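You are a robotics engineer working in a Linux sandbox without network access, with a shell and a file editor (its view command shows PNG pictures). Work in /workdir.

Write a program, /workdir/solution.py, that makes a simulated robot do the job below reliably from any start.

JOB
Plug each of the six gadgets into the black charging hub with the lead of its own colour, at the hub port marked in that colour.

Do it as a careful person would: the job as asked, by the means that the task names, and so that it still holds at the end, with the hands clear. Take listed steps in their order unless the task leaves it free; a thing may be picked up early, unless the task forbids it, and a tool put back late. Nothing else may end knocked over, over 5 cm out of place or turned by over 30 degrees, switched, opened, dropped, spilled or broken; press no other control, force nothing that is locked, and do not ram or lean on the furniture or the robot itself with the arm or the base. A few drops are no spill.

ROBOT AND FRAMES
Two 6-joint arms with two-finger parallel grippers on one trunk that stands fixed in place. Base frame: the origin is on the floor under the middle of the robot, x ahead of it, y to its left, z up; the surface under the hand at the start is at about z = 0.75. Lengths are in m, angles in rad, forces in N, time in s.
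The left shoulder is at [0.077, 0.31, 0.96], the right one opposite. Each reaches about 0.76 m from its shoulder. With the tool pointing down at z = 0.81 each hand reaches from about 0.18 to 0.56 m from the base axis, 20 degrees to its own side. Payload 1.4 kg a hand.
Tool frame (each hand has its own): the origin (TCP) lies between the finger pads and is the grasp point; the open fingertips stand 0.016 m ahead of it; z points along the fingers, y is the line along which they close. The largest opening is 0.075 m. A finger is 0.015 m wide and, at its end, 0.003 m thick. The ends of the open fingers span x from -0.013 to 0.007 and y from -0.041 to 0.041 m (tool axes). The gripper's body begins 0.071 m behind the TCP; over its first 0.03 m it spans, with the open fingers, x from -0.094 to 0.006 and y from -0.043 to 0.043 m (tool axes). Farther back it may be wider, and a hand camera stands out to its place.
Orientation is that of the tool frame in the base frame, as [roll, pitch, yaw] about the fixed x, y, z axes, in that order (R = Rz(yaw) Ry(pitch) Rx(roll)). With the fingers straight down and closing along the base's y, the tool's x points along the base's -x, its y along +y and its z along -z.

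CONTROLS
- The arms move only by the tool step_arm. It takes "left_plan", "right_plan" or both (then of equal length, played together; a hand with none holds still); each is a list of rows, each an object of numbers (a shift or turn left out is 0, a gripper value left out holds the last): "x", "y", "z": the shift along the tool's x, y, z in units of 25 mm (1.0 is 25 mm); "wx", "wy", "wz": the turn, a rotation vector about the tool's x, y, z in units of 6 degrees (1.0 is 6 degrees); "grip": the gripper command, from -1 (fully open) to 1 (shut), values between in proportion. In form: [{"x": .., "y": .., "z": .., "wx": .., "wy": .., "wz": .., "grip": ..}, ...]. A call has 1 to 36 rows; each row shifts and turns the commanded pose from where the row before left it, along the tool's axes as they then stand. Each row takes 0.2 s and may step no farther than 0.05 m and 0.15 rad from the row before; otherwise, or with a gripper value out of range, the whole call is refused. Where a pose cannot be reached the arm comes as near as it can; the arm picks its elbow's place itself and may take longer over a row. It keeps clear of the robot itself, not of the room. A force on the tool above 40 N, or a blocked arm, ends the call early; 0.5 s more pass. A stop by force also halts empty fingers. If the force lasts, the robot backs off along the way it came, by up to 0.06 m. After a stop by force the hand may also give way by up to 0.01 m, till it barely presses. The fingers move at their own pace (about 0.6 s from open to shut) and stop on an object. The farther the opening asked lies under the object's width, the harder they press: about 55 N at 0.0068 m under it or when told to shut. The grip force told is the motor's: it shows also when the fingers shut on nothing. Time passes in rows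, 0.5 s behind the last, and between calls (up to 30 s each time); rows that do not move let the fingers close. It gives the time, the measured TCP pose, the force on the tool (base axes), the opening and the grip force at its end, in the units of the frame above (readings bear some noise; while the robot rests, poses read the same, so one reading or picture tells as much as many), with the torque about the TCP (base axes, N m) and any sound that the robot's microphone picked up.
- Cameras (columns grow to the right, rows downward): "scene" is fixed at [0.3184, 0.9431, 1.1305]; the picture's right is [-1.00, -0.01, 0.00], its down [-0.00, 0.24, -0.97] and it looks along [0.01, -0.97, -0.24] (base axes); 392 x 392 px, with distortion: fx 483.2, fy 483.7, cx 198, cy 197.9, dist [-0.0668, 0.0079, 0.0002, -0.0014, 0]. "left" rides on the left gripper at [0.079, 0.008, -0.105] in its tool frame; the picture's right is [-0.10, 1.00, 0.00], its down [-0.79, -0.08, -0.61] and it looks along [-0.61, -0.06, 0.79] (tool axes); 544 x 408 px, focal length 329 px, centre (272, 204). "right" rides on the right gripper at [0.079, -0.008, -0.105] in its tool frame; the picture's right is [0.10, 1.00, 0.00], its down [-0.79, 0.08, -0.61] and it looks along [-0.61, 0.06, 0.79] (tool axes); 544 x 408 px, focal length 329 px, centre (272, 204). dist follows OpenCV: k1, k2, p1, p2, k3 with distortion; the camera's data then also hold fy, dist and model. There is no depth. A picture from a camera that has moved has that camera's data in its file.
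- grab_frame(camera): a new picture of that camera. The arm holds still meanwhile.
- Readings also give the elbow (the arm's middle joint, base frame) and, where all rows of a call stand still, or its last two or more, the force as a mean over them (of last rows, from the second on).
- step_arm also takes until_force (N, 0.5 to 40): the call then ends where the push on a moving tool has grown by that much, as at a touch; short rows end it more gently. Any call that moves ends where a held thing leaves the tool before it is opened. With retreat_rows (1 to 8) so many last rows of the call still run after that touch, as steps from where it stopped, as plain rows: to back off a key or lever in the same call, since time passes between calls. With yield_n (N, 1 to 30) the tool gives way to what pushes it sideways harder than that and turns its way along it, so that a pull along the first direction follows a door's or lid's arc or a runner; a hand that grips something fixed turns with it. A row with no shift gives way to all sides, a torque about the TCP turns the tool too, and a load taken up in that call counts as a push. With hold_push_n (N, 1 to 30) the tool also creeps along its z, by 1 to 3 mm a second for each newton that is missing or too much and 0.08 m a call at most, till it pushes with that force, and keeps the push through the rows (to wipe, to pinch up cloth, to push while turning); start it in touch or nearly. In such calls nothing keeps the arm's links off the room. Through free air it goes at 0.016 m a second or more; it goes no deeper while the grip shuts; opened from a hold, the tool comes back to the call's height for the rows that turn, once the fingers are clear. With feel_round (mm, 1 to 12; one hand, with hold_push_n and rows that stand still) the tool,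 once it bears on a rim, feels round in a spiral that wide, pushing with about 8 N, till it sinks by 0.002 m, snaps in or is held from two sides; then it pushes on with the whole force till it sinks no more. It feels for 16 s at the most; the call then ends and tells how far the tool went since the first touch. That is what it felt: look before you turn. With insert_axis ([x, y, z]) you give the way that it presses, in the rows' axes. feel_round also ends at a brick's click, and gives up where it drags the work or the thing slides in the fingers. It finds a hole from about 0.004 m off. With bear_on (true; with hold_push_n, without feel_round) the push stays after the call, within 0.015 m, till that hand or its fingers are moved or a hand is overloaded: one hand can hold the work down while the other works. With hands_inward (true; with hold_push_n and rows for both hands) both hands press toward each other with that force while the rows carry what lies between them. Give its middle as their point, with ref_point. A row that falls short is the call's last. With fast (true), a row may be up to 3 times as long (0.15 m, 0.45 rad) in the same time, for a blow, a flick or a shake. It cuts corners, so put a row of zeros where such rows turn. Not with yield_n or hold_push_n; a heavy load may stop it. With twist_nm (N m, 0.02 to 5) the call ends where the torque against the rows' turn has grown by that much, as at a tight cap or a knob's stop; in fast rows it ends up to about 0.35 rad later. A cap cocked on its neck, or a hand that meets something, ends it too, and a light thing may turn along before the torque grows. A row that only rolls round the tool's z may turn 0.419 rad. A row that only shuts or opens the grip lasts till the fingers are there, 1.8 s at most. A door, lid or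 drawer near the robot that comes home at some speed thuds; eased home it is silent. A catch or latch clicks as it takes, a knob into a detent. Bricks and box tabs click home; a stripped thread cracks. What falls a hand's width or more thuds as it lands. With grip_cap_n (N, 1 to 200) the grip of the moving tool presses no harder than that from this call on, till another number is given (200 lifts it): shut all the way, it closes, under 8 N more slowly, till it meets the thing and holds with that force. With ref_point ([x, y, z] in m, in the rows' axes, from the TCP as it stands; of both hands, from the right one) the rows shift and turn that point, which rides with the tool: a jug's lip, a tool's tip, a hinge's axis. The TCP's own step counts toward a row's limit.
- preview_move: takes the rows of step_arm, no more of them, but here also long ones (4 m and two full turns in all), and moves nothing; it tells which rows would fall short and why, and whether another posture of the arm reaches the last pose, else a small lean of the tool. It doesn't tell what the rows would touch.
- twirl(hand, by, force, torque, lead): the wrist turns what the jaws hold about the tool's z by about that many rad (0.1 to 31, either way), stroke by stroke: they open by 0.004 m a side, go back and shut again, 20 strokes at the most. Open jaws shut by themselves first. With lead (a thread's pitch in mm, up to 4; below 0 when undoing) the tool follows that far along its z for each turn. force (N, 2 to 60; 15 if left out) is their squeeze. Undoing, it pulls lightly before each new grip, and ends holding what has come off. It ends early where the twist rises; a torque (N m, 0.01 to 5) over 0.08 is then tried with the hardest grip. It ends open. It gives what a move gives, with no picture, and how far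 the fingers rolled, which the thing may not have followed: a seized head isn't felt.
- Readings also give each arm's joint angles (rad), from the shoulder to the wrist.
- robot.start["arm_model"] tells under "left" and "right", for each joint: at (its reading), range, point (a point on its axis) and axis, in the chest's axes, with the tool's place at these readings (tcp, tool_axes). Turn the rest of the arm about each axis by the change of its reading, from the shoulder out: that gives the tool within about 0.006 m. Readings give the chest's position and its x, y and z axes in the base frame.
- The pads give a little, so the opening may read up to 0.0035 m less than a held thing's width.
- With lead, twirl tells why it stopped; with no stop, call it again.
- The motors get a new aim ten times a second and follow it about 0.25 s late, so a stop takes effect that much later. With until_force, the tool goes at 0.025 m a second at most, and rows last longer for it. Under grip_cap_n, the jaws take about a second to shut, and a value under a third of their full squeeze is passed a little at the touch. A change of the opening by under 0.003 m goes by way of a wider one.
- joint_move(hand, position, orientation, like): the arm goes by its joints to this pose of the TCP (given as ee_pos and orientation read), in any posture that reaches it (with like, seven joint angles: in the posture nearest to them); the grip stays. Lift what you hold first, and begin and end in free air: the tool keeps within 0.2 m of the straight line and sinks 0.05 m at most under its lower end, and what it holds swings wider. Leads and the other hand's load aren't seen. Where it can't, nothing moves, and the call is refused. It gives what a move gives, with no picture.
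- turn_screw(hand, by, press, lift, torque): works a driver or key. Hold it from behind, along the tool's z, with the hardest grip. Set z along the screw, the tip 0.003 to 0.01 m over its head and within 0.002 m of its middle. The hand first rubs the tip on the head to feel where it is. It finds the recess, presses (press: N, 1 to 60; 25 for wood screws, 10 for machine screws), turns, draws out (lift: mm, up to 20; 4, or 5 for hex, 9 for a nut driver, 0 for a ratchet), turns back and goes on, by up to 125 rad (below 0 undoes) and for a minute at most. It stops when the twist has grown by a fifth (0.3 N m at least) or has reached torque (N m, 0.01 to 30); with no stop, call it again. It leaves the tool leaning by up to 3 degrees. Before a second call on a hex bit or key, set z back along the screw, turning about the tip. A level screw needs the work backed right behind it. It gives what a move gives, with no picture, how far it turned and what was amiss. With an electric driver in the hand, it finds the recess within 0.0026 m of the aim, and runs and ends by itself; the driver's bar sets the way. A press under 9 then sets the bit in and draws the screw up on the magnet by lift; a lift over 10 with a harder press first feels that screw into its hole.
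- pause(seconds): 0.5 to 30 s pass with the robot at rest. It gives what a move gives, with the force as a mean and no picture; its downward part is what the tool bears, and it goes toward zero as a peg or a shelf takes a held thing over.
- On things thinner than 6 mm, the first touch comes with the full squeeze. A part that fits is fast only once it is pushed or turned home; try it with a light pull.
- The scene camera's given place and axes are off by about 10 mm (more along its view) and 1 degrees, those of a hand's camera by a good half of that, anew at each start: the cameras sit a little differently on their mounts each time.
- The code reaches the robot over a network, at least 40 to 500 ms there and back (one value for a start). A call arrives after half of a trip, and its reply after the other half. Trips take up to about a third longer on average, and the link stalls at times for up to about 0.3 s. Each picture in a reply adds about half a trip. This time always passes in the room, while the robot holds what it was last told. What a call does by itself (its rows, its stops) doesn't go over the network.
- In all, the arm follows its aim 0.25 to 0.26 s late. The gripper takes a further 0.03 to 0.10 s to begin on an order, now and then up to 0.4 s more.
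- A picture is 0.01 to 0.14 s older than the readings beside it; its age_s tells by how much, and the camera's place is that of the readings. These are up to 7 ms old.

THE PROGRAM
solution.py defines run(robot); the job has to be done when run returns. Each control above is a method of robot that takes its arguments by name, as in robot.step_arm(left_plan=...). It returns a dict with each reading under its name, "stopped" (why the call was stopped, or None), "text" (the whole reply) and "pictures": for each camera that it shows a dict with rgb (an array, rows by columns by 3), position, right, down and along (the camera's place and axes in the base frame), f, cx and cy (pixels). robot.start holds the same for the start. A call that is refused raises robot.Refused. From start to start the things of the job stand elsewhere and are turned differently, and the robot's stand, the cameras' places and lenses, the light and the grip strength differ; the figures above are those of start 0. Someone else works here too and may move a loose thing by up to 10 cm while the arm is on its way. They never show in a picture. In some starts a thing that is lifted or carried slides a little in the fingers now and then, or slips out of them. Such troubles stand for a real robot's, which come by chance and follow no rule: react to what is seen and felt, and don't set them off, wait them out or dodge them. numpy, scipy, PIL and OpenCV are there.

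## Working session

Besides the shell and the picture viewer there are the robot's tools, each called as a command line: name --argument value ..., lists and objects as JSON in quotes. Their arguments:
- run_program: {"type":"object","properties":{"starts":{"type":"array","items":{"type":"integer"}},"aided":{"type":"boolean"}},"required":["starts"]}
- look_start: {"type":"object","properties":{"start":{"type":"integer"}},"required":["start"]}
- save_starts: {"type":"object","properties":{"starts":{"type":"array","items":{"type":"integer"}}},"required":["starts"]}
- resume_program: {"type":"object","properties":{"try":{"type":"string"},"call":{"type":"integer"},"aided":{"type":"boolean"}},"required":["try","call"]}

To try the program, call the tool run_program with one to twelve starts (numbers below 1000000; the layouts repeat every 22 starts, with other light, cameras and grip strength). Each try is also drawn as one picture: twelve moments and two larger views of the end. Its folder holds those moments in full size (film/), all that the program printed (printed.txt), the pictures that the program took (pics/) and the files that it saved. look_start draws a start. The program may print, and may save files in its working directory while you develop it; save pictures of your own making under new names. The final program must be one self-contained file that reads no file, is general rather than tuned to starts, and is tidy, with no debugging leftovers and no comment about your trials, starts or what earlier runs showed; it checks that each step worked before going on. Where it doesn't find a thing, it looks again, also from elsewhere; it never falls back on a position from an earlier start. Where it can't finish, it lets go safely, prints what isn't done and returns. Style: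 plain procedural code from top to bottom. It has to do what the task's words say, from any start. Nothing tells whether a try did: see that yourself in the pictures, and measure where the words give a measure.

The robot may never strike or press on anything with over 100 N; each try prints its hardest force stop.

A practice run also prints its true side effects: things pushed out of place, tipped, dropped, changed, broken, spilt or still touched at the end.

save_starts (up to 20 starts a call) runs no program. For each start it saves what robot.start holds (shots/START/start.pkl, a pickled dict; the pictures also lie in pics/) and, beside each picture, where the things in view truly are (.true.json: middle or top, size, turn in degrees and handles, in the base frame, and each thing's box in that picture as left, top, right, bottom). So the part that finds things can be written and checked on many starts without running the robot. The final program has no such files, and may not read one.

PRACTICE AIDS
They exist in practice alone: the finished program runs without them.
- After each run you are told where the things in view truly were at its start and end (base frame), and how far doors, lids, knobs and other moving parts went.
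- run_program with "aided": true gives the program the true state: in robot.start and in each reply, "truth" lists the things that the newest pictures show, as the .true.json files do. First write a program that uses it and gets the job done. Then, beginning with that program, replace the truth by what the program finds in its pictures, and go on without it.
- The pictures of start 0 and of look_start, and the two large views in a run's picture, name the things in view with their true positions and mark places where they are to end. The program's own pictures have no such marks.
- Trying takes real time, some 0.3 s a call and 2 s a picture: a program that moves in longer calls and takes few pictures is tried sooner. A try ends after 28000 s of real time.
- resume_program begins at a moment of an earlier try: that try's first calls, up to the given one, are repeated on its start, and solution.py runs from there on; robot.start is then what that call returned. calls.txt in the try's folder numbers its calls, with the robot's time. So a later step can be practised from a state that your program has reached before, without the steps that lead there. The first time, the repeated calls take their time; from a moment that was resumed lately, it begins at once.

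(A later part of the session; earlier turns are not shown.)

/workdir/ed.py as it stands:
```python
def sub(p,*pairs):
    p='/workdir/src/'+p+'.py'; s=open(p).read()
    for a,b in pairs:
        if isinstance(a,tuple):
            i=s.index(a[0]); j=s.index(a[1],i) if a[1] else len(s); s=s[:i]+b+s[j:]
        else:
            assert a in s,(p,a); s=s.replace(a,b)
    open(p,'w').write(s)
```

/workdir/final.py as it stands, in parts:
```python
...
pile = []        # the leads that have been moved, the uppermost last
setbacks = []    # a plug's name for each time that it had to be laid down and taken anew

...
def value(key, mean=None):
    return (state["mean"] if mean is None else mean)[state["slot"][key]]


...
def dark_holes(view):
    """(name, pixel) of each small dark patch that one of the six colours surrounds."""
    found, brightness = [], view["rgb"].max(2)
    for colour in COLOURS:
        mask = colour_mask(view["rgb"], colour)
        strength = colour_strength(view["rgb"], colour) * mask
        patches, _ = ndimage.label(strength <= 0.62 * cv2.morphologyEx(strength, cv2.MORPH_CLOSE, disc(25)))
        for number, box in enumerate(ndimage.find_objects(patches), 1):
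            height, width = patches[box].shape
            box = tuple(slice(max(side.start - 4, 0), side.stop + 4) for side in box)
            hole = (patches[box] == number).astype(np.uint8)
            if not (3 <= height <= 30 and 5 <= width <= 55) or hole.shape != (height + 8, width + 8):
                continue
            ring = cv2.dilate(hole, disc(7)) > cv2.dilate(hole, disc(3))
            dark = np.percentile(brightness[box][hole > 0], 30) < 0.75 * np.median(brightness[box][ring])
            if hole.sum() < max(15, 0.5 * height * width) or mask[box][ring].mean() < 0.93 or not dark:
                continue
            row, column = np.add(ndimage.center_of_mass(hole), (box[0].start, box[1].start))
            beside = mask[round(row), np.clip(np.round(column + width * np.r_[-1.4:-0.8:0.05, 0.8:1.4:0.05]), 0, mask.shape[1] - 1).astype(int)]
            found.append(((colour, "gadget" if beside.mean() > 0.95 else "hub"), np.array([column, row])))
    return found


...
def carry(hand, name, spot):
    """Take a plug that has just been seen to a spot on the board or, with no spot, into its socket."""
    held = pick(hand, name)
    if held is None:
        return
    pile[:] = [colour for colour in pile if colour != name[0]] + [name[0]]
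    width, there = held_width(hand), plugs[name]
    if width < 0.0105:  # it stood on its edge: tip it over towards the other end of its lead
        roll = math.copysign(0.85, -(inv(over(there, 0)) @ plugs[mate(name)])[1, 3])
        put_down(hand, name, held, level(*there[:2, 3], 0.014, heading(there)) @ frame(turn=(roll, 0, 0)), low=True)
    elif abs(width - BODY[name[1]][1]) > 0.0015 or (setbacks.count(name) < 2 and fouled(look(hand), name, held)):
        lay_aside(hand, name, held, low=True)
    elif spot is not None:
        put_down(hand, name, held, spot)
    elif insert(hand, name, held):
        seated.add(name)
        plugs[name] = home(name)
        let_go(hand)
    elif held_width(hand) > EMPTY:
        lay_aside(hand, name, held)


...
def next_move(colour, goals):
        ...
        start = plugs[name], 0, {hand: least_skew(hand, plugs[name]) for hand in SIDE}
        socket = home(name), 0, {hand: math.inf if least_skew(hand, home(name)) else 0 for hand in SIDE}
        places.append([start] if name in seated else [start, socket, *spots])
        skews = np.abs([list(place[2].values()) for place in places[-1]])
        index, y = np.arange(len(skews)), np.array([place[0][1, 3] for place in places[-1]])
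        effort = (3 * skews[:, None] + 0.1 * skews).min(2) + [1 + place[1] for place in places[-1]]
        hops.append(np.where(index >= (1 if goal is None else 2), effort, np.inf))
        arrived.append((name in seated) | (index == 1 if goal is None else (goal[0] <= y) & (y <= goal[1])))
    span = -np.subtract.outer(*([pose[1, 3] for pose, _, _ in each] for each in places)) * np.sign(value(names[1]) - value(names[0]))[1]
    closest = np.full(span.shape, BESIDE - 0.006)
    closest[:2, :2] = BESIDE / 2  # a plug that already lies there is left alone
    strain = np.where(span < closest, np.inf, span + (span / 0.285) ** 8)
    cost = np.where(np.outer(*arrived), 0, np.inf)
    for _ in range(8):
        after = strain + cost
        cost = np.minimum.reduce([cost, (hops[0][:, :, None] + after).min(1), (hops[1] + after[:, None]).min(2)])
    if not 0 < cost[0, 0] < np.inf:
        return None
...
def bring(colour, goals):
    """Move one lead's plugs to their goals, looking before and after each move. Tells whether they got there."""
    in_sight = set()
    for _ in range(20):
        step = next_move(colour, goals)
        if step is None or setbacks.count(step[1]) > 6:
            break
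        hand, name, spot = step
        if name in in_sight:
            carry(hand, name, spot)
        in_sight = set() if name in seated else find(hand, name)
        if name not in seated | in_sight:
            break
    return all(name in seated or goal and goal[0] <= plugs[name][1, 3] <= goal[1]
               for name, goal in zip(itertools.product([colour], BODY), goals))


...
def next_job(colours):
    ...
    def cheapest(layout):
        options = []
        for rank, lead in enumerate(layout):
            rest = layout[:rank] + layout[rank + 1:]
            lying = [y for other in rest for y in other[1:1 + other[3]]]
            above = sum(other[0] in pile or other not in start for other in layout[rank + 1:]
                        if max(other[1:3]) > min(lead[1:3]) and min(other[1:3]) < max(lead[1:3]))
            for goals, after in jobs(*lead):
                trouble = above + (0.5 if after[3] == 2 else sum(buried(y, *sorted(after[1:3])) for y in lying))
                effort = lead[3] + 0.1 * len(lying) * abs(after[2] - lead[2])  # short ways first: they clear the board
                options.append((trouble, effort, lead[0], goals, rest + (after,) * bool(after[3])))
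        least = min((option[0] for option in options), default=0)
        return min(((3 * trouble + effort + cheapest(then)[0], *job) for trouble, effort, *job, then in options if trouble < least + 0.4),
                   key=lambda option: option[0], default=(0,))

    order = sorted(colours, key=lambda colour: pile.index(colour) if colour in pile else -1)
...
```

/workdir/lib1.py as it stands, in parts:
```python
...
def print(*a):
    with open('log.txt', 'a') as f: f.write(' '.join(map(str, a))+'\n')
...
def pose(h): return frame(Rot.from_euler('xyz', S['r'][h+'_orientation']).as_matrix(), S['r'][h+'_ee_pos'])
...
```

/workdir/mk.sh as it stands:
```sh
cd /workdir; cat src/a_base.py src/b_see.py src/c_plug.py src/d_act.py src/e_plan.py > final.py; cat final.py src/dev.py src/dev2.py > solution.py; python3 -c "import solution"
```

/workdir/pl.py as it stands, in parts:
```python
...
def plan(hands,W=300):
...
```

run_program --starts '[399,405,396,397,411,416,417,402]' --aided true

```text
start 399: the program ran to its end; ended at 879 s after 550 calls; force stops 0; side effects: none; picture: runs/026_start399/film.png
truly, at the start (base frame, m): blue lead middle [0.363, 0.041, 0.766]; blue usb plug middle [0.477, 0.016, 0.768], turned -90.0 degrees; blue small plug middle [0.477, 0.066, 0.768], turned -90.0 degrees; red lead middle [0.364, -0.179, 0.766]; red usb plug middle [0.479, -0.204, 0.768], turned -90.0 degrees; red small plug middle [0.477, -0.154, 0.768], turned -90.0 degrees; green lead middle [0.361, 0.371, 0.766]; green usb plug middle [0.476, 0.346, 0.768], turned -90.0 degrees; green small plug middle [0.476, 0.396, 0.768], turned -90.0 degrees; yellow lead middle [0.362, 0.151, 0.766]; yellow usb plug middle [0.477, 0.176, 0.768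], turned -90.0 degrees; yellow small plug middle [0.476, 0.126, 0.768], turned -90.0 degrees; purple lead middle [0.362, 0.261, 0.766]; purple usb plug middle [0.476, 0.286, 0.768], turned -90.0 degrees; purple small plug middle [0.476, 0.236, 0.768], turned -90.0 degrees; white lead middle [0.363, -0.069, 0.766]
truly, at the end (base frame, m): blue lead middle [0.433, 0.27, 0.785]; blue usb plug middle [0.528, 0.146, 0.801], turned -90.0 degrees; blue small plug middle [0.525, 0.396, 0.801], turned -90.0 degrees; red lead middle [0.42, 0.254, 0.779]; red usb plug middle [0.528, 0.179, 0.8], turned -90.0 degrees; red small plug middle [0.525, 0.322, 0.801], turned -90.0 degrees; green lead middle [0.421, 0.166, 0.782]; green usb plug middle [0.528, 0.08, 0.801], turned -90.0 degrees; green small plug middle [0.527, 0.247, 0.801], turned -90.0 degrees; yellow lead middle [0.421, 0.029, 0.782]; yellow usb plug middle [0.528, 0.113, 0.801], turned -90.0 degrees; yellow small plug middle [0.526, -0.053, 0.801], turned -90.0 degrees; purple lead middle [0.42, -0.057, 0.782]; purple usb plug middle [0.529, 0.014, 0.801], turned -90.0 degrees; purple small plug middle [0.529, -0.128, 0.801], turned -90.0 degrees; white lead middle [0.435, -0.078, 0.782]
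24 moves

start 405: the program ran to its end; ended at 864 s after 568 calls; force stops 0; side effects: none; picture: runs/026_start405/film.png
truly, at the start (base frame, m): blue lead middle [0.343, 0.038, 0.766]; blue usb plug middle [0.457, 0.016, 0.768], turned -89.0 degrees; blue small plug middle [0.456, 0.066, 0.768], turned -89.0 degrees; red lead middle [0.348, -0.182, 0.766]; red usb plug middle [0.463, -0.204, 0.768], turned -89.0 degrees; red small plug middle [0.46, -0.154, 0.768], turned -89.0 degrees; green lead middle [0.335, 0.368, 0.766]; green usb plug middle [0.45, 0.346, 0.768], turned -89.0 degrees; green small plug middle [0.449, 0.396, 0.768], turned -89.0 degrees; yellow lead middle [0.34, 0.148, 0.766]; yellow usb plug middle [0.454, 0.176, 0.768], turned -89.0 degrees; yellow small plug middle [0.454, 0.126, 0.768], turned -89.0 degrees; purple lead middle [0.337, 0.258, 0.766]; purple usb plug middle [0.451, 0.286, 0.768], turned -89.0 degrees; purple small plug middle [0.452, 0.236, 0.768], turned -89.0 degrees; white lead middle [0.345, -0.072, 0.766]
truly, at the end (base frame, m): blue lead middle [0.408, 0.269, 0.785]; blue usb plug middle [0.505, 0.146, 0.8], turned -88.0 degrees; blue small plug middle [0.498, 0.396, 0.801], turned -89.0 degrees; red lead middle [0.394, 0.248, 0.781]; red usb plug middle [0.504, 0.179, 0.801], turned -89.0 degrees; red small plug middle [0.5, 0.322, 0.801], turned -88.0 degrees; green lead middle [0.398, 0.162, 0.781]; green usb plug middle [0.507, 0.08, 0.8], turned -89.0 degrees; green small plug middle [0.502, 0.247, 0.801], turned -89.0 degrees; yellow lead middle [0.401, 0.026, 0.782]; yellow usb plug middle [0.506, 0.113, 0.801], turned -87.0 degrees; yellow small plug middle [0.509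, -0.053, 0.801], turned -89.0 degrees; purple lead middle [0.401, -0.059, 0.782]; purple usb plug middle [0.509, 0.014, 0.801], turned -88.0 degrees; purple small plug middle [0.511, -0.128, 0.801], turned -89.0 degrees; white lead middle [0.417, -0.08, 0.782]
23 moves

start 396: the program ran to its end; ended at 1833 s after 831 calls; force stops 0; side effects: none; picture: runs/026_start396/film.png
truly, at the start (base frame, m): blue lead middle [0.338, -0.072, 0.766]; blue usb plug middle [0.452, -0.096, 0.768], turned -89.0 degrees; blue small plug middle [0.452, -0.046, 0.768], turned -89.0 degrees; red lead middle [0.34, -0.293, 0.766]; red usb plug middle [0.454, -0.316, 0.768], turned -89.0 degrees; red small plug middle [0.453, -0.266, 0.768], turned -89.0 degrees; green lead middle [0.335, 0.257, 0.766]; green usb plug middle [0.449, 0.234, 0.768], turned -89.0 degrees; green small plug middle [0.449, 0.284, 0.768], turned -89.0 degrees; yellow lead middle [0.337, 0.037, 0.766]; yellow usb plug middle [0.451, 0.064, 0.768], turned -89.0 degrees; yellow small plug middle [0.45, 0.014, 0.768], turned -89.0 degrees; purple lead middle [0.335, 0.147, 0.766]; purple usb plug middle [0.45, 0.174, 0.768], turned -89.0 degrees; purple small plug middle [0.45, 0.124, 0.768], turned -89.0 degrees; white lead middle [0.339, -0.183, 0.766]
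truly, at the end (base frame, m): blue lead middle [0.404, 0.167, 0.779]; blue usb plug middle [0.496, 0.037, 0.793], turned -102.0 degrees; blue small plug middle [0.499, 0.284, 0.801], turned -89.0 degrees; red lead middle [0.41, 0.08, 0.783]; red usb plug middle [0.438, 0.044, 0.777], turned -62.0 degrees; red small plug middle [0.499, 0.208, 0.801], turned -88.0 degrees; green lead middle [0.397, 0.055, 0.78]; green usb plug middle [0.503, -0.033, 0.801], turned -89.0 degrees; green small plug middle [0.5, 0.134, 0.801], turned -90.0 degrees; yellow lead middle [0.397, -0.085, 0.781]; yellow usb plug middle [0.503, -0.001, 0.801], turned -89.0 degrees; yellow small plug middle [0.503, -0.166, 0.801], turned -90.0 degrees; purple lead middle [0.394, -0.172, 0.782]; purple usb plug middle [0.502, -0.1, 0.801], turned -85.0 degrees; purple small plug middle [0.504, -0.241, 0.801], turned -90.0 degrees; white lead middle [0.41, -0.191, 0.782]
Not done: the red lead isn't plugged into the hub.
61 moves

start 397: the program ran to its end; ended at 824 s after 542 calls; force stops 0; side effects: none; picture: runs/026_start397/film.png
truly, at the start (base frame, m): blue lead middle [0.307, -0.114, 0.766]; blue usb plug middle [0.421, -0.136, 0.768], turned -89.0 degrees; blue small plug middle [0.42, -0.086, 0.768], turned -89.0 degrees; red lead middle [0.312, -0.334, 0.766]; red usb plug middle [0.427, -0.356, 0.768], turned -89.0 degrees; red small plug middle [0.424, -0.306, 0.768], turned -89.0 degrees; green lead middle [0.298, 0.216, 0.766]; green usb plug middle [0.413, 0.194, 0.768], turned -89.0 degrees; green small plug middle [0.412, 0.244, 0.768], turned -89.0 degrees; yellow lead middle [0.304, -0.004, 0.766]; yellow usb plug middle [0.417, 0.024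, 0.768], turned -89.0 degrees; yellow small plug middle [0.417, -0.026, 0.768], turned -89.0 degrees; purple lead middle [0.301, 0.106, 0.766]; purple usb plug middle [0.414, 0.134, 0.768], turned -89.0 degrees; purple small plug middle [0.416, 0.084, 0.768], turned -89.0 degrees; white lead middle [0.309, -0.224, 0.766]
truly, at the end (base frame, m): blue lead middle [0.371, 0.118, 0.785]; blue usb plug middle [0.469, -0.005, 0.8], turned -89.0 degrees; blue small plug middle [0.463, 0.245, 0.801], turned -89.0 degrees; red lead middle [0.357, 0.095, 0.781]; red usb plug middle [0.468, 0.028, 0.801], turned -89.0 degrees; red small plug middle [0.463, 0.17, 0.801], turned -88.0 degrees; green lead middle [0.362, 0.012, 0.782]; green usb plug middle [0.471, -0.071, 0.801], turned -89.0 degrees; green small plug middle [0.466, 0.096, 0.801], turned -89.0 degrees; yellow lead middle [0.365, -0.125, 0.782]; yellow usb plug middle [0.47, -0.038, 0.801], turned -88.0 degrees; yellow small plug middle [0.473, -0.204, 0.801], turned -89.0 degrees; purple lead middle [0.365, -0.21, 0.782]; purple usb plug middle [0.473, -0.137, 0.801], turned -88.0 degrees; purple small plug middle [0.476, -0.279, 0.801], turned -89.0 degrees; white lead middle [0.381, -0.231, 0.782]
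23 moves

start 411: the program ran to its end; ended at 849 s after 525 calls; force stops 0; side effects: none; picture: runs/026_start411/film.png
truly, at the start (base frame, m): blue lead middle [0.366, -0.108, 0.766]; blue usb plug middle [0.479, -0.138, 0.768], turned -93.0 degrees; blue small plug middle [0.481, -0.088, 0.768], turned -93.0 degrees; red lead middle [0.356, -0.328, 0.766]; red usb plug middle [0.469, -0.358, 0.768], turned -93.0 degrees; red small plug middle [0.47, -0.308, 0.768], turned -93.0 degrees; green lead middle [0.38, 0.222, 0.766]; green usb plug middle [0.493, 0.192, 0.768], turned -93.0 degrees; green small plug middle [0.496, 0.242, 0.768], turned -93.0 degrees; yellow lead middle [0.37, 0.002, 0.766]; yellow usb plug middle [0.486, 0.022, 0.768], turned -93.0 degrees; yellow small plug middle [0.482, -0.028, 0.768], turned -93.0 degrees; purple lead middle [0.375, 0.112, 0.766]; purple usb plug middle [0.491, 0.132, 0.768], turned -93.0 degrees; purple small plug middle [0.489, 0.082, 0.768], turned -93.0 degrees; white lead middle [0.36, -0.218, 0.766]
truly, at the end (base frame, m): blue lead middle [0.447, 0.119, 0.786]; blue usb plug middle [0.535, -0.011, 0.801], turned -93.0 degrees; blue small plug middle [0.546, 0.239, 0.801], turned -93.0 degrees; red lead middle [0.431, 0.097, 0.781]; red usb plug middle [0.537, 0.022, 0.801], turned -93.0 degrees; red small plug middle [0.541, 0.165, 0.801], turned -92.0 degrees; green lead middle [0.429, 0.013, 0.782]; green usb plug middle [0.532, -0.077, 0.801], turned -93.0 degrees; green small plug middle [0.539, 0.09, 0.801], turned -93.0 degrees; yellow lead middle [0.423, -0.123, 0.782]; yellow small plug middle [0.525, -0.21, 0.801], turned -93.0 degrees; purple lead middle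 [0.417, -0.209, 0.782]; purple usb plug middle [0.529, -0.143, 0.801], turned -92.0 degrees; purple small plug middle [0.522, -0.284, 0.801], turned -93.0 degrees; white lead middle [0.432, -0.23, 0.782]; white usb plug middle [0.531, -0.11, 0.801], turned -92.0 degrees
22 moves

start 416: the program ran to its end; ended at 974 s after 524 calls; force stops 0; side effects: none; picture: runs/026_start416/film.png
truly, at the start (base frame, m): blue lead middle [0.312, -0.076, 0.766]; blue usb plug middle [0.427, -0.095, 0.768], turned -87.0 degrees; blue small plug middle [0.425, -0.045, 0.768], turned -87.0 degrees; red lead middle [0.324, -0.296, 0.766]; red usb plug middle [0.44, -0.315, 0.768], turned -87.0 degrees; red small plug middle [0.435, -0.265, 0.768], turned -87.0 degrees; green lead middle [0.293, 0.253, 0.766]; green usb plug middle [0.409, 0.234, 0.768], turned -87.0 degrees; green small plug middle [0.406, 0.284, 0.768], turned -87.0 degrees; yellow lead middle [0.305, 0.033, 0.766]; yellow usb plug middle [0.418, 0.065, 0.768], turned -87.0 degrees; yellow small plug middle [0.42, 0.015, 0.768], turned -87.0 degrees; purple lead middle [0.299, 0.143, 0.766]; purple usb plug middle [0.412, 0.175, 0.768], turned -87.0 degrees; purple small plug middle [0.415, 0.125, 0.768], turned -87.0 degrees; white lead middle [0.318, -0.186, 0.766]
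truly, at the end (base frame, m): blue lead middle [0.37, 0.157, 0.786]; blue usb plug middle [0.471, 0.038, 0.8], turned -87.0 degrees; blue small plug middle [0.456, 0.287, 0.801], turned -87.0 degrees; red lead middle [0.357, 0.134, 0.781]; red usb plug middle [0.469, 0.07, 0.801], turned -87.0 degrees; red small plug middle [0.46, 0.212, 0.801], turned -87.0 degrees; green lead middle [0.363, 0.051, 0.782]; green usb plug middle [0.475, -0.028, 0.8], turned -87.0 degrees; green small plug middle [0.465, 0.138, 0.801], turned -87.0 degrees; yellow lead middle [0.371, -0.086, 0.782]; yellow usb plug middle [0.473, 0.004, 0.801], turned -86.0 degrees; yellow small plug middle [0.481, -0.162, 0.801], turned -87.0 degrees; purple lead middle [0.373, -0.172, 0.782]; purple usb plug middle [0.478, -0.094, 0.801], turned -86.0 degrees; purple small plug middle [0.485, -0.236, 0.801], turned -87.0 degrees; white lead middle [0.389, -0.193, 0.782]
22 moves

start 417: the program ran to its end; ended at 1083 s after 563 calls; force stops 0; side effects: none; picture: runs/026_start417/film.png
truly, at the start (base frame, m): blue lead middle [0.358, -0.126, 0.766]; blue usb plug middle [0.473, -0.147, 0.768], turned -88.0 degrees; blue small plug middle [0.471, -0.097, 0.768], turned -88.0 degrees; red lead middle [0.364, -0.346, 0.766]; red usb plug middle [0.48, -0.367, 0.768], turned -88.0 degrees; red small plug middle [0.477, -0.317, 0.768], turned -88.0 degrees; green lead middle [0.348, 0.204, 0.766]; green usb plug middle [0.463, 0.183, 0.768], turned -88.0 degrees; green small plug middle [0.461, 0.233, 0.768], turned -88.0 degrees; yellow lead middle [0.354, -0.016, 0.766]; yellow usb plug middle [0.468, 0.013, 0.768], turned -88.0 degrees; yellow small plug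 middle [0.468, -0.037, 0.768], turned -88.0 degrees; purple lead middle [0.351, 0.094, 0.766]; purple usb plug middle [0.464, 0.123, 0.768], turned -88.0 degrees; purple small plug middle [0.466, 0.073, 0.768], turned -88.0 degrees; white lead middle [0.361, -0.236, 0.766]
truly, at the end (base frame, m): blue lead middle [0.422, 0.106, 0.785]; blue usb plug middle [0.52, -0.017, 0.8], turned -88.0 degrees; blue small plug middle [0.511, 0.235, 0.801], turned -88.0 degrees; red lead middle [0.411, 0.09, 0.778]; red usb plug middle [0.518, 0.017, 0.8], turned -89.0 degrees; red small plug middle [0.513, 0.159, 0.801], turned -88.0 degrees; green lead middle [0.413, 0.001, 0.782]; green usb plug middle [0.522, -0.082, 0.801], turned -88.0 degrees; green small plug middle [0.516, 0.085, 0.801], turned -89.0 degrees; yellow lead middle [0.416, -0.136, 0.782]; yellow usb plug middle [0.521, -0.049, 0.801], turned -88.0 degrees; yellow small plug middle [0.524, -0.215, 0.801], turned -90.0 degrees; purple lead middle [0.417, -0.222, 0.782]; purple usb plug middle [0.524, -0.149, 0.801], turned -88.0 degrees; purple small plug middle [0.527, -0.29, 0.801], turned -89.0 degrees; white lead middle [0.433, -0.243, 0.782]
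24 moves

start 402: the program ran to its end; ended at 981 s after 540 calls; force stops 0; side effects: none; picture: runs/026_start402/film.png
truly, at the start (base frame, m): blue lead middle [0.31, 0.026, 0.766]; blue usb plug middle [0.424, 0.002, 0.768], turned -90.0 degrees; blue small plug middle [0.424, 0.052, 0.768], turned -90.0 degrees; red lead middle [0.311, -0.194, 0.766]; red usb plug middle [0.425, -0.218, 0.768], turned -90.0 degrees; red small plug middle [0.424, -0.168, 0.768], turned -90.0 degrees; green lead middle [0.307, 0.356, 0.766]; green usb plug middle [0.422, 0.332, 0.768], turned -90.0 degrees; green small plug middle [0.422, 0.382, 0.768], turned -90.0 degrees; yellow lead middle [0.309, 0.136, 0.766]; yellow usb plug middle [0.423, 0.162, 0.768], turned -90.0 degrees; yellow small plug middle [0.422, 0.112, 0.768], turned -90.0 degrees; purple lead middle [0.308, 0.246, 0.766]; purple usb plug middle [0.422, 0.272, 0.768], turned -90.0 degrees; purple small plug middle [0.423, 0.222, 0.768], turned -90.0 degrees; white lead middle [0.31, -0.084, 0.766]
truly, at the end (base frame, m): blue lead middle [0.379, 0.257, 0.785]; blue usb plug middle [0.474, 0.132, 0.8], turned -90.0 degrees; blue small plug middle [0.472, 0.382, 0.801], turned -90.0 degrees; red lead middle [0.365, 0.234, 0.781]; red usb plug middle [0.473, 0.165, 0.801], turned -90.0 degrees; red small plug middle [0.472, 0.307, 0.801], turned -90.0 degrees; green lead middle [0.367, 0.15, 0.781]; green small plug middle [0.472, 0.233, 0.801], turned -90.0 degrees; yellow lead middle [0.368, 0.014, 0.782]; purple lead middle [0.366, -0.071, 0.782]; purple small plug middle [0.475, -0.142, 0.801], turned -90.0 degrees; white lead middle [0.382, -0.093, 0.782]; white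 small plug middle [0.475, -0.217, 0.801], turned -90.0 degrees; blue battery pack middle [0.524, 0.382, 0.799], turned -90.0 degrees; red speaker middle [0.525, 0.308, 0.807], turned -90.0 degrees; folded teal t-shirt middle [0.505, -0.498, 0.781], turned -89.0 degrees
23 moves
```

```bash
cd /workdir && python3 sm.py 70 runs/026_* | sed 's/\[12.*Ys!/.../' ; cat f.sh; grep -n "== Ru!" runs/026_start396/log.txt | head -3; awk '/== Ru!/{f=1} f' runs/026_start396/log.txt | head -70 | cut -c1-200
```

```text
026_start396 1809.3 61 ... l:Yu! l:Ru! tPP<search> r:Gu! <FOUL><relay><search> l:Gu! {heard: pop']}<EMPTY>tPP<EMPTY> l:Bu! <EMPTY>tP<EMPTY><search> r:Ru! <pick> r:Ru! <pick> r:Ru! <pick> r:Ru! <pick> r:Ru! <pick> r:Ru! <pick> r:Ru! <pick> r:Ru! <pick> r:Ru! <pick> r:Ru! <pick> r:Ru! <pick> r:Ru! <pick> r:Ru! <pick> r:Ru! <pick> r:Ru! <pick> r:Ru! <pick> r:Ru! <pick> r:Ru! <pick> r:Ru! <pick><search> r:Ru! <pick> r:Ru! <pick> r:Ru! <pick> r:Ru! <pick> r:Ru! <pick> r:Ru! <pick> r:Ru! <pick> r:Ru! <pick> r:Ru! {heard: pop']}<pick> r:Ru! <pick> r:Ru! <pick> r:Ru! <pick> r:Ru! <pick> r:Ru! <pick> r:Ru! <pick> r:Ru! <pick> r:Ru! <pick> r:Ru! <pick> r:Ru! <pick> 
026_start397 804.6 23 ... r:Yu! l:Ru! r:Gu! <FOUL><relay> r:Gu! l:Bu! 
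026_start399 858.7 24 ... l:Yu! l:Ru! tPP<search> l:Gu! <FOUL><relay> l:Gu! l:Bu! ttPP 
026_start402 959.1 23 ... l:Yu! l:Ru! tPPP<search> l:Gu! <FOUL><relay> l:Gu! l:Bu! tPPP 
026_start405 844.2 23 ... tttPP l:Yu! l:Ru! l:Gu! <FOUL><relay> l:Gu! tttPP l:Bu! 
026_start411 828.5 22 ... r:Yu! l:Ru! r:Gu! <FOUL><relay> r:Gu! l:Bu! 
026_start416 951.1 22 ... l:Yu! l:Ru! l:Gu! <FOUL><relay> r:Gu! l:Bu! 
026_start417 1058.7 24 ... r:Yu! l:Ru! tttPP r:Gu! <FOUL><relay> r:Gu! l:Bu! 
# f.sh run pattern nlines width
awk -v a="$2" -v n=$3 'index($0,a)&&!s{s=1} s&&n-->0' /workdir/runs/$1/log.txt | sed 's/stopped in row/row/; s/the arm was //; s/ p0.0 r0.0//g; s/ 4.5 y/ y/g' | cut -c1-${4:-170}
199: 883.3 == Ru! left call 436
264:1244.0 == Ru! right call 617
269:1257.4 == Ru! right call 621
 883.3 == Ru! left call 436
 887.0  see 112 ['0.96/0.79'] Ru (-58.9 179.8 4.5 y-7.7 p0.0 r0.0) true (-61.8 180.0 5 y-8 t89 h10)
 895.4   picked 0.0146 z 3.5 (-66.8 179.0 24 y-8 t89 h9)
 901.6  held 115 w 0.0146 guess [10.7  2.5] fit [11.5  2.4] pitch -0.9 (-74.0 84.5 35.6 y-0.0 p-1.1 r-0.1) true (-76.6 84.1 34 y-0 t89 h9) own True 1
 906.2    near [-12.5  -2.    4.1] (-27.6 80.7 41 y-0 t90 h9) 
 909.6    near [-13.1  -0.4   3.5] (-27.6 81.7 41 y-0 t91 h10) 
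 912.6    touch [-5.5 -2.2  4.3] (-20.6 80.7 42 y-0 t91 h9) [-2.7, 1.0, -0.3]
 914.9    slide [-4.7 -0.8 -0.6] (-19.6 81.6 37 y-0 t91 h9) [-1.0, -0.3, 1.2]
 916.8    slide [-4.4 -0.8 -1.1] (-19.6 81.6 37 y-0 t91 h9) [-2.2, 1.0, 4.6]
 919.7    push 10.5 [ 1.4  0.6 -0.2] (-16.6 81.6 37 y-0 t91 h10) [-9.7, 0.5, 0.4]
 922.1        ['heard: snap']
 922.1    push 12.5 [6.2 0.6 0.1] (-11.6 81.6 37 y1 t92 h11) [-9.4, 0.6, 0.6]
 924.8    ease [ 3.1 -0.2 -1.2] (-11.6 81.6 37 y1 t91 h10) [1.7, -0.3, -0.6]
 928.3   done (-11.6 81.6 37 y1 t91 h10)
 931.4  see 116 []
 931.4 SEARCH ['green']
 989.6  see 129 ['0.80/0.90'] Gu (-78.9 91.0 4.5 y-15.0 p0.0 r0.0) true (-78.5 90.1 4 y-15 t90 h9)
 989.6 found Gu (-78.9 91.0 4.5 y-15.0 p0.0 r0.0)
 989.6 == Gu! right call 491
 999.2  see 130 ['0.49/0.62'] Gu (-73.9 88.9 4.5 y-16.3 p0.0 r0.0) true (-78.5 90.1 4 y-15 t90 h9)
1007.7   picked 0.0148 z 3.5 (-78.5 90.1 22 y-15 t90 h9)
1007.7   FOULED 131
1007.7   RELAY
1018.1   done (-78.3 116.1 4 y1 t90 h9)
1020.2  see 132 []
1020.2 SEARCH ['green']
1104.5  see 150 ['0.69/0.61'] Gu (-78.3 115.4 4.5 y-1.3 p0.0 r0.0) true (-78.3 116.1 4 y1 t90 h9)
1104.5 found Gu (-78.3 115.4 4.5 y-1.3 p0.0 r0.0)
1104.5 == Gu! left call 548
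1112.4  see 151 []
1121.0   picked 0.0148 z 3.9 (-81.3 117.2 24 y-1 t89 h10)
1130.1        ['heard: pop']
1130.1   EMPTY 155 {('red', 'hub')}
1130.1  held 155 w 0.0148 guess [4.  2.5] fit [7.9 3.9] pitch 1.0 (-66.8 -24.7 45.0 y-0.3 p2.3 r-1.2) true (-68.5 -26.0 41 y-0 t92 h10) own False 2
1134.9    near [-12.8  -3.3   5.1] (-25.4 -20.3 40 y-0 t89 h10) 
1138.6    near [-12.7  -2.7   3.6] (-23.4 -18.3 39 y-0 t89 h10) 
1142.0    near [-13.   -1.3   5.4] (-25.4 -18.3 40 y1 t89 h9) 
1145.2    touch [-5.3 -0.1  2.3] (-18.4 -17.4 37 y-0 t89 h11) [-2.7, 2.8, -0.8]
1147.0    slide [-5.2 -0.3  2.1] (-18.4 -17.4 37 y-0 t89 h11) [-5.0, 2.0, 1.4]
1149.3    slide [-4.4  1.1  1.1] (-18.4 -17.4 37 y1 t89 h10) [-3.4, 1.0, 4.3]
1152.3    push 10.5 [0.  1.  2.8] (-15.4 -17.4 37 y-0 t89 h10) [-11.1, 1.3, 1.5]
1155.0        ['heard: snap']
1155.0    push 12.5 [4.5 1.2 2.6] (-11.4 -17.4 37 y-0 t89 h10) [-9.8, -0.7, 2.6]
1157.9    ease [2.3 1.4 1.1] (-11.4 -17.4 37 y1 t89 h10) [-1.6, 2.4, -0.3]
1161.5   done (-11.4 -17.4 37 y-0 t90 h10)
1165.1   EMPTY 156 {('red', 'hub')}
1165.1  see 156 ['0.91/0.77'] Bu (-68.9 260.0 4.5 y-2.1 p0.0 r0.0) true (-70.2 259.1 4 y-1 t90 h9)
1165.1 == Bu! left call 578
1168.5   EMPTY 157 {('red', 'hub')}
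1168.5  see 157 ['0.91/0.78'] Bu (-67.4 259.7 4.5 y-1.3 p0.0 r0.0) true (-70.2 259.1 4 y-1 t90 h9)
1177.0   picked 0.0148 z 3.5 (-69.2 258.1 25 y-1 t90 h9)
1186.5  held 161 w 0.0148 guess [11.   2.5] fit [12.   0.2] pitch -1.5 (-73.3 50.3 34.0 y-0.0 p-1.9 r0.1) true (-77.9 49.1 34 y-0 t89 h10) own False 0
1191.0    near [-12.4  -1.1   3.4] (-28.9 47.7 43 y-0 t92 h10) 
1194.0    touch [-3.9 -1.2  2.8] (-20.9 48.7 42 y-0 t92 h10) [0.0, -0.7, -0.4]
1196.1    slide [-3.  -0.8 -1.5] (-19.9 47.7 38 y-0 t91 h10) [-3.9, 1.4, 0.1]
1198.5    slide [-2.4 -0.9 -3.7] (-18.9 47.6 36 y-0 t92 h10) [-2.4, 0.4, 4.8]
1201.3        ['heard: snap']
1201.3    push 10.5 [ 6.2  0.3 -2.3] (-12.9 48.6 36 y-0 t92 h11) [-7.5, 0.3, 0.6]
1203.7    ease [ 4.2  0.2 -3.3] (-12.9 48.6 36 y-0 t92 h11) [0.9, -0.3, -0.5]
1207.3   done (-12.9 48.6 36 y-0 t92 h11)
1217.6   EMPTY 163 {('red', 'hub')}
1229.2 SEARCH ['red']
1235.2  see 167 ['0.81/0.76'] Ru (-71.1 43.2 4.5 y108.4 p0.0 r0.0) true (-81.8 52.2 16 y9 t57 h36)
1235.2 found Ru (-71.1 43.2 4.5 y108.4 p0.0 r0.0)
1244.0  see 168 ['0.90/0.76'] Ru (-67.0 53.3 4.5 y128.6 p0.0 r0.0) true (-81.8 52.2 16 y9 t57 h36)
1244.0 == Ru! right call 617
1250.7  see 169 ['0.73/0.68'] Ru (-101.4 74.8 4.5 y-51.4 p0.0 r0.0) true (-81.8 54.2 14 y14 t64 h34)
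1250.7   PICK FAILED 0.0277 z 74.2 (-81.8 54.2 14 y14 t64 h34)
1250.7   done (-81.8 54.2 14 y14 t64 h34)
1257.4  see 170 ['0.90/0.77'] Ru (-63.9 54.7 4.5 y125.2 p0.0 r0.0) true (-81.8 54.2 16 y14 t59 h37)
```

```bash
cd /workdir && python3 - <<'E'
from ed import sub
sub('d_act',('''    if held is None:
        return
    pile''','''    if held is None:
        setbacks.append(name)
        return
    pile'''),('setbacks.count(name) < 2 and','setbacks.count(name) < 3 and'))
sub('e_plan',('setbacks.count(step[1]) > 6','setbacks.count(step[1]) > 9'),
('''        return min(((3 * trouble + effort + cheapest(then)[0], *job) for trouble, effort, *job, then in options if trouble < least + 0.4),
                   key=lambda option: option[0], default=(0,))
''','''        plans = [(3 * trouble + effort + cheapest(then)[0], *job) for trouble, effort, *job, then in options
                 if trouble < least + 0.4]
        return min(plans, key=lambda plan: plan[0], default=(0,))
'''),
('''    span = -np.subtract.outer(*([pose[1, 3] for pose, _, _ in each] for each in places)) * np.sign(value(names[1]) - value(names[0]))[1]
''','''    towards_hub = np.sign(value(names[0]) - value(names[1]))[1]
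    span = towards_hub * np.subtract.outer(*([pose[1, 3] for pose, _, _ in each] for each in places))
'''))
sub('a_base',("# a plug's name for each time that it had to be laid down and taken anew","# a plug's name for each time that it was missed or had to be laid down again"))
sub('b_see',('''            beside = mask[round(row), np.clip(np.round(column + width * np.r_[-1.4:-0.8:0.05, 0.8:1.4:0.05]), 0, mask.shape[1] - 1).astype(int)]
''','''            flanks = np.round(column + width * np.r_[-1.4:-0.8:0.05, 0.8:1.4:0.05]).astype(int)
            beside = mask[round(row), np.clip(flanks, 0, mask.shape[1] - 1)]  # a port's mark is narrower than a gadget
'''))
E
sh mk.sh && cp final.py solution.py && python3 -c "import solution" && python3 tp.py && python3 q5.py && awk 'length>125' solution.py; python3 -c "print([(n,n%22) for n in (443,449,440,445,448,450,451,452,453,456,457,458)])"
```

```text
0.514 -0.015 21 8.5s 0.0s l:Ps0b l:Pu55b | l:Gu115b l:Gs! | l:Bs240 l:Bu205 l:Bs! l:Bu265 | r:Rs-35 r:Ru-70 l:Rs! l:Ru190 | r:Wu! r:Ws! | r:Ps! r:Pu! | r:Ys! l:Yu! | l:Gu! | l:Ru! | l:Bu! |
0.478 -0.064 21 7.8s 0.0s r:Ps0b l:Pu55b | l:Gu115b l:Gs! | l:Bs240 l:Bu205 l:Bs! l:Bu265 | r:Rs-30 r:Ru-65 l:Rs! l:Ru190 | r:Wu! r:Ws! | r:Ps! r:Pu! | r:Ys! r:Yu! | r:Gu! | l:Ru! | l:Bu! |
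0.54 0.096 22 10.1s 0.0s l:Ps0b l:Pu55b | l:Gu115b l:Gs! | l:Bs240 l:Bu205 l:Bs! l:Bu265 | r:Rs-35 r:Ru-70 l:Rs! l:Ru190 | l:Wu! r:Ws! | r:Ps! l:Pu! | l:Ys-35b l:Yu! r:Ys! | l:Gu! | l:Ru! | l:Bu! |
0.545 -0.061 21 9.9s 0.0s r:Ps0b l:Pu55b | l:Gu115b l:Gs! | l:Bs240 l:Bu205 l:Bs! l:Bu265 | r:Rs-30 r:Ru-65 l:Rs! l:Ru190 | r:Wu! r:Ws! | r:Ps! r:Pu! | r:Ys! r:Yu! | r:Gu! | l:Ru! | l:Bu! |
0.474 0.136 21 8.8s 0.0s l:Ps0b l:Pu55b | l:Gu115b l:Gs! | l:Bs240 l:Bu205 l:Bs! l:Bu265 | l:Rs-35 r:Ru-70 l:Rs! l:Ru190 | l:Wu! r:Ws! | r:Ps! l:Pu! | l:Ys! l:Yu! | l:Gu! | l:Ru! | l:Bu! |
0.533 -0.065 23 9.5s 0.0s r:Ps0b l:Pu55b | l:Gu115b l:Gs! | l:Bs205 r:Bu-30 l:Bs240 l:Bu205 l:Bs! l:Bu265 | r:Rs-30 r:Ru-65 l:Rs! l:Ru190 | r:Wu! r:Ws! | r:Ps! r:Pu! | r:Ys! r:Yu! | r:Gu! | l:Ru! | l:Bu! |
300 P+ Gh Bh Rh W! P! Y! G! R! B!
7.415409803390503
[(443, 3), (449, 9), (440, 0), (445, 5), (448, 8), (450, 10), (451, 11), (452, 12), (453, 13), (456, 16), (457, 17), (458, 18)]
```

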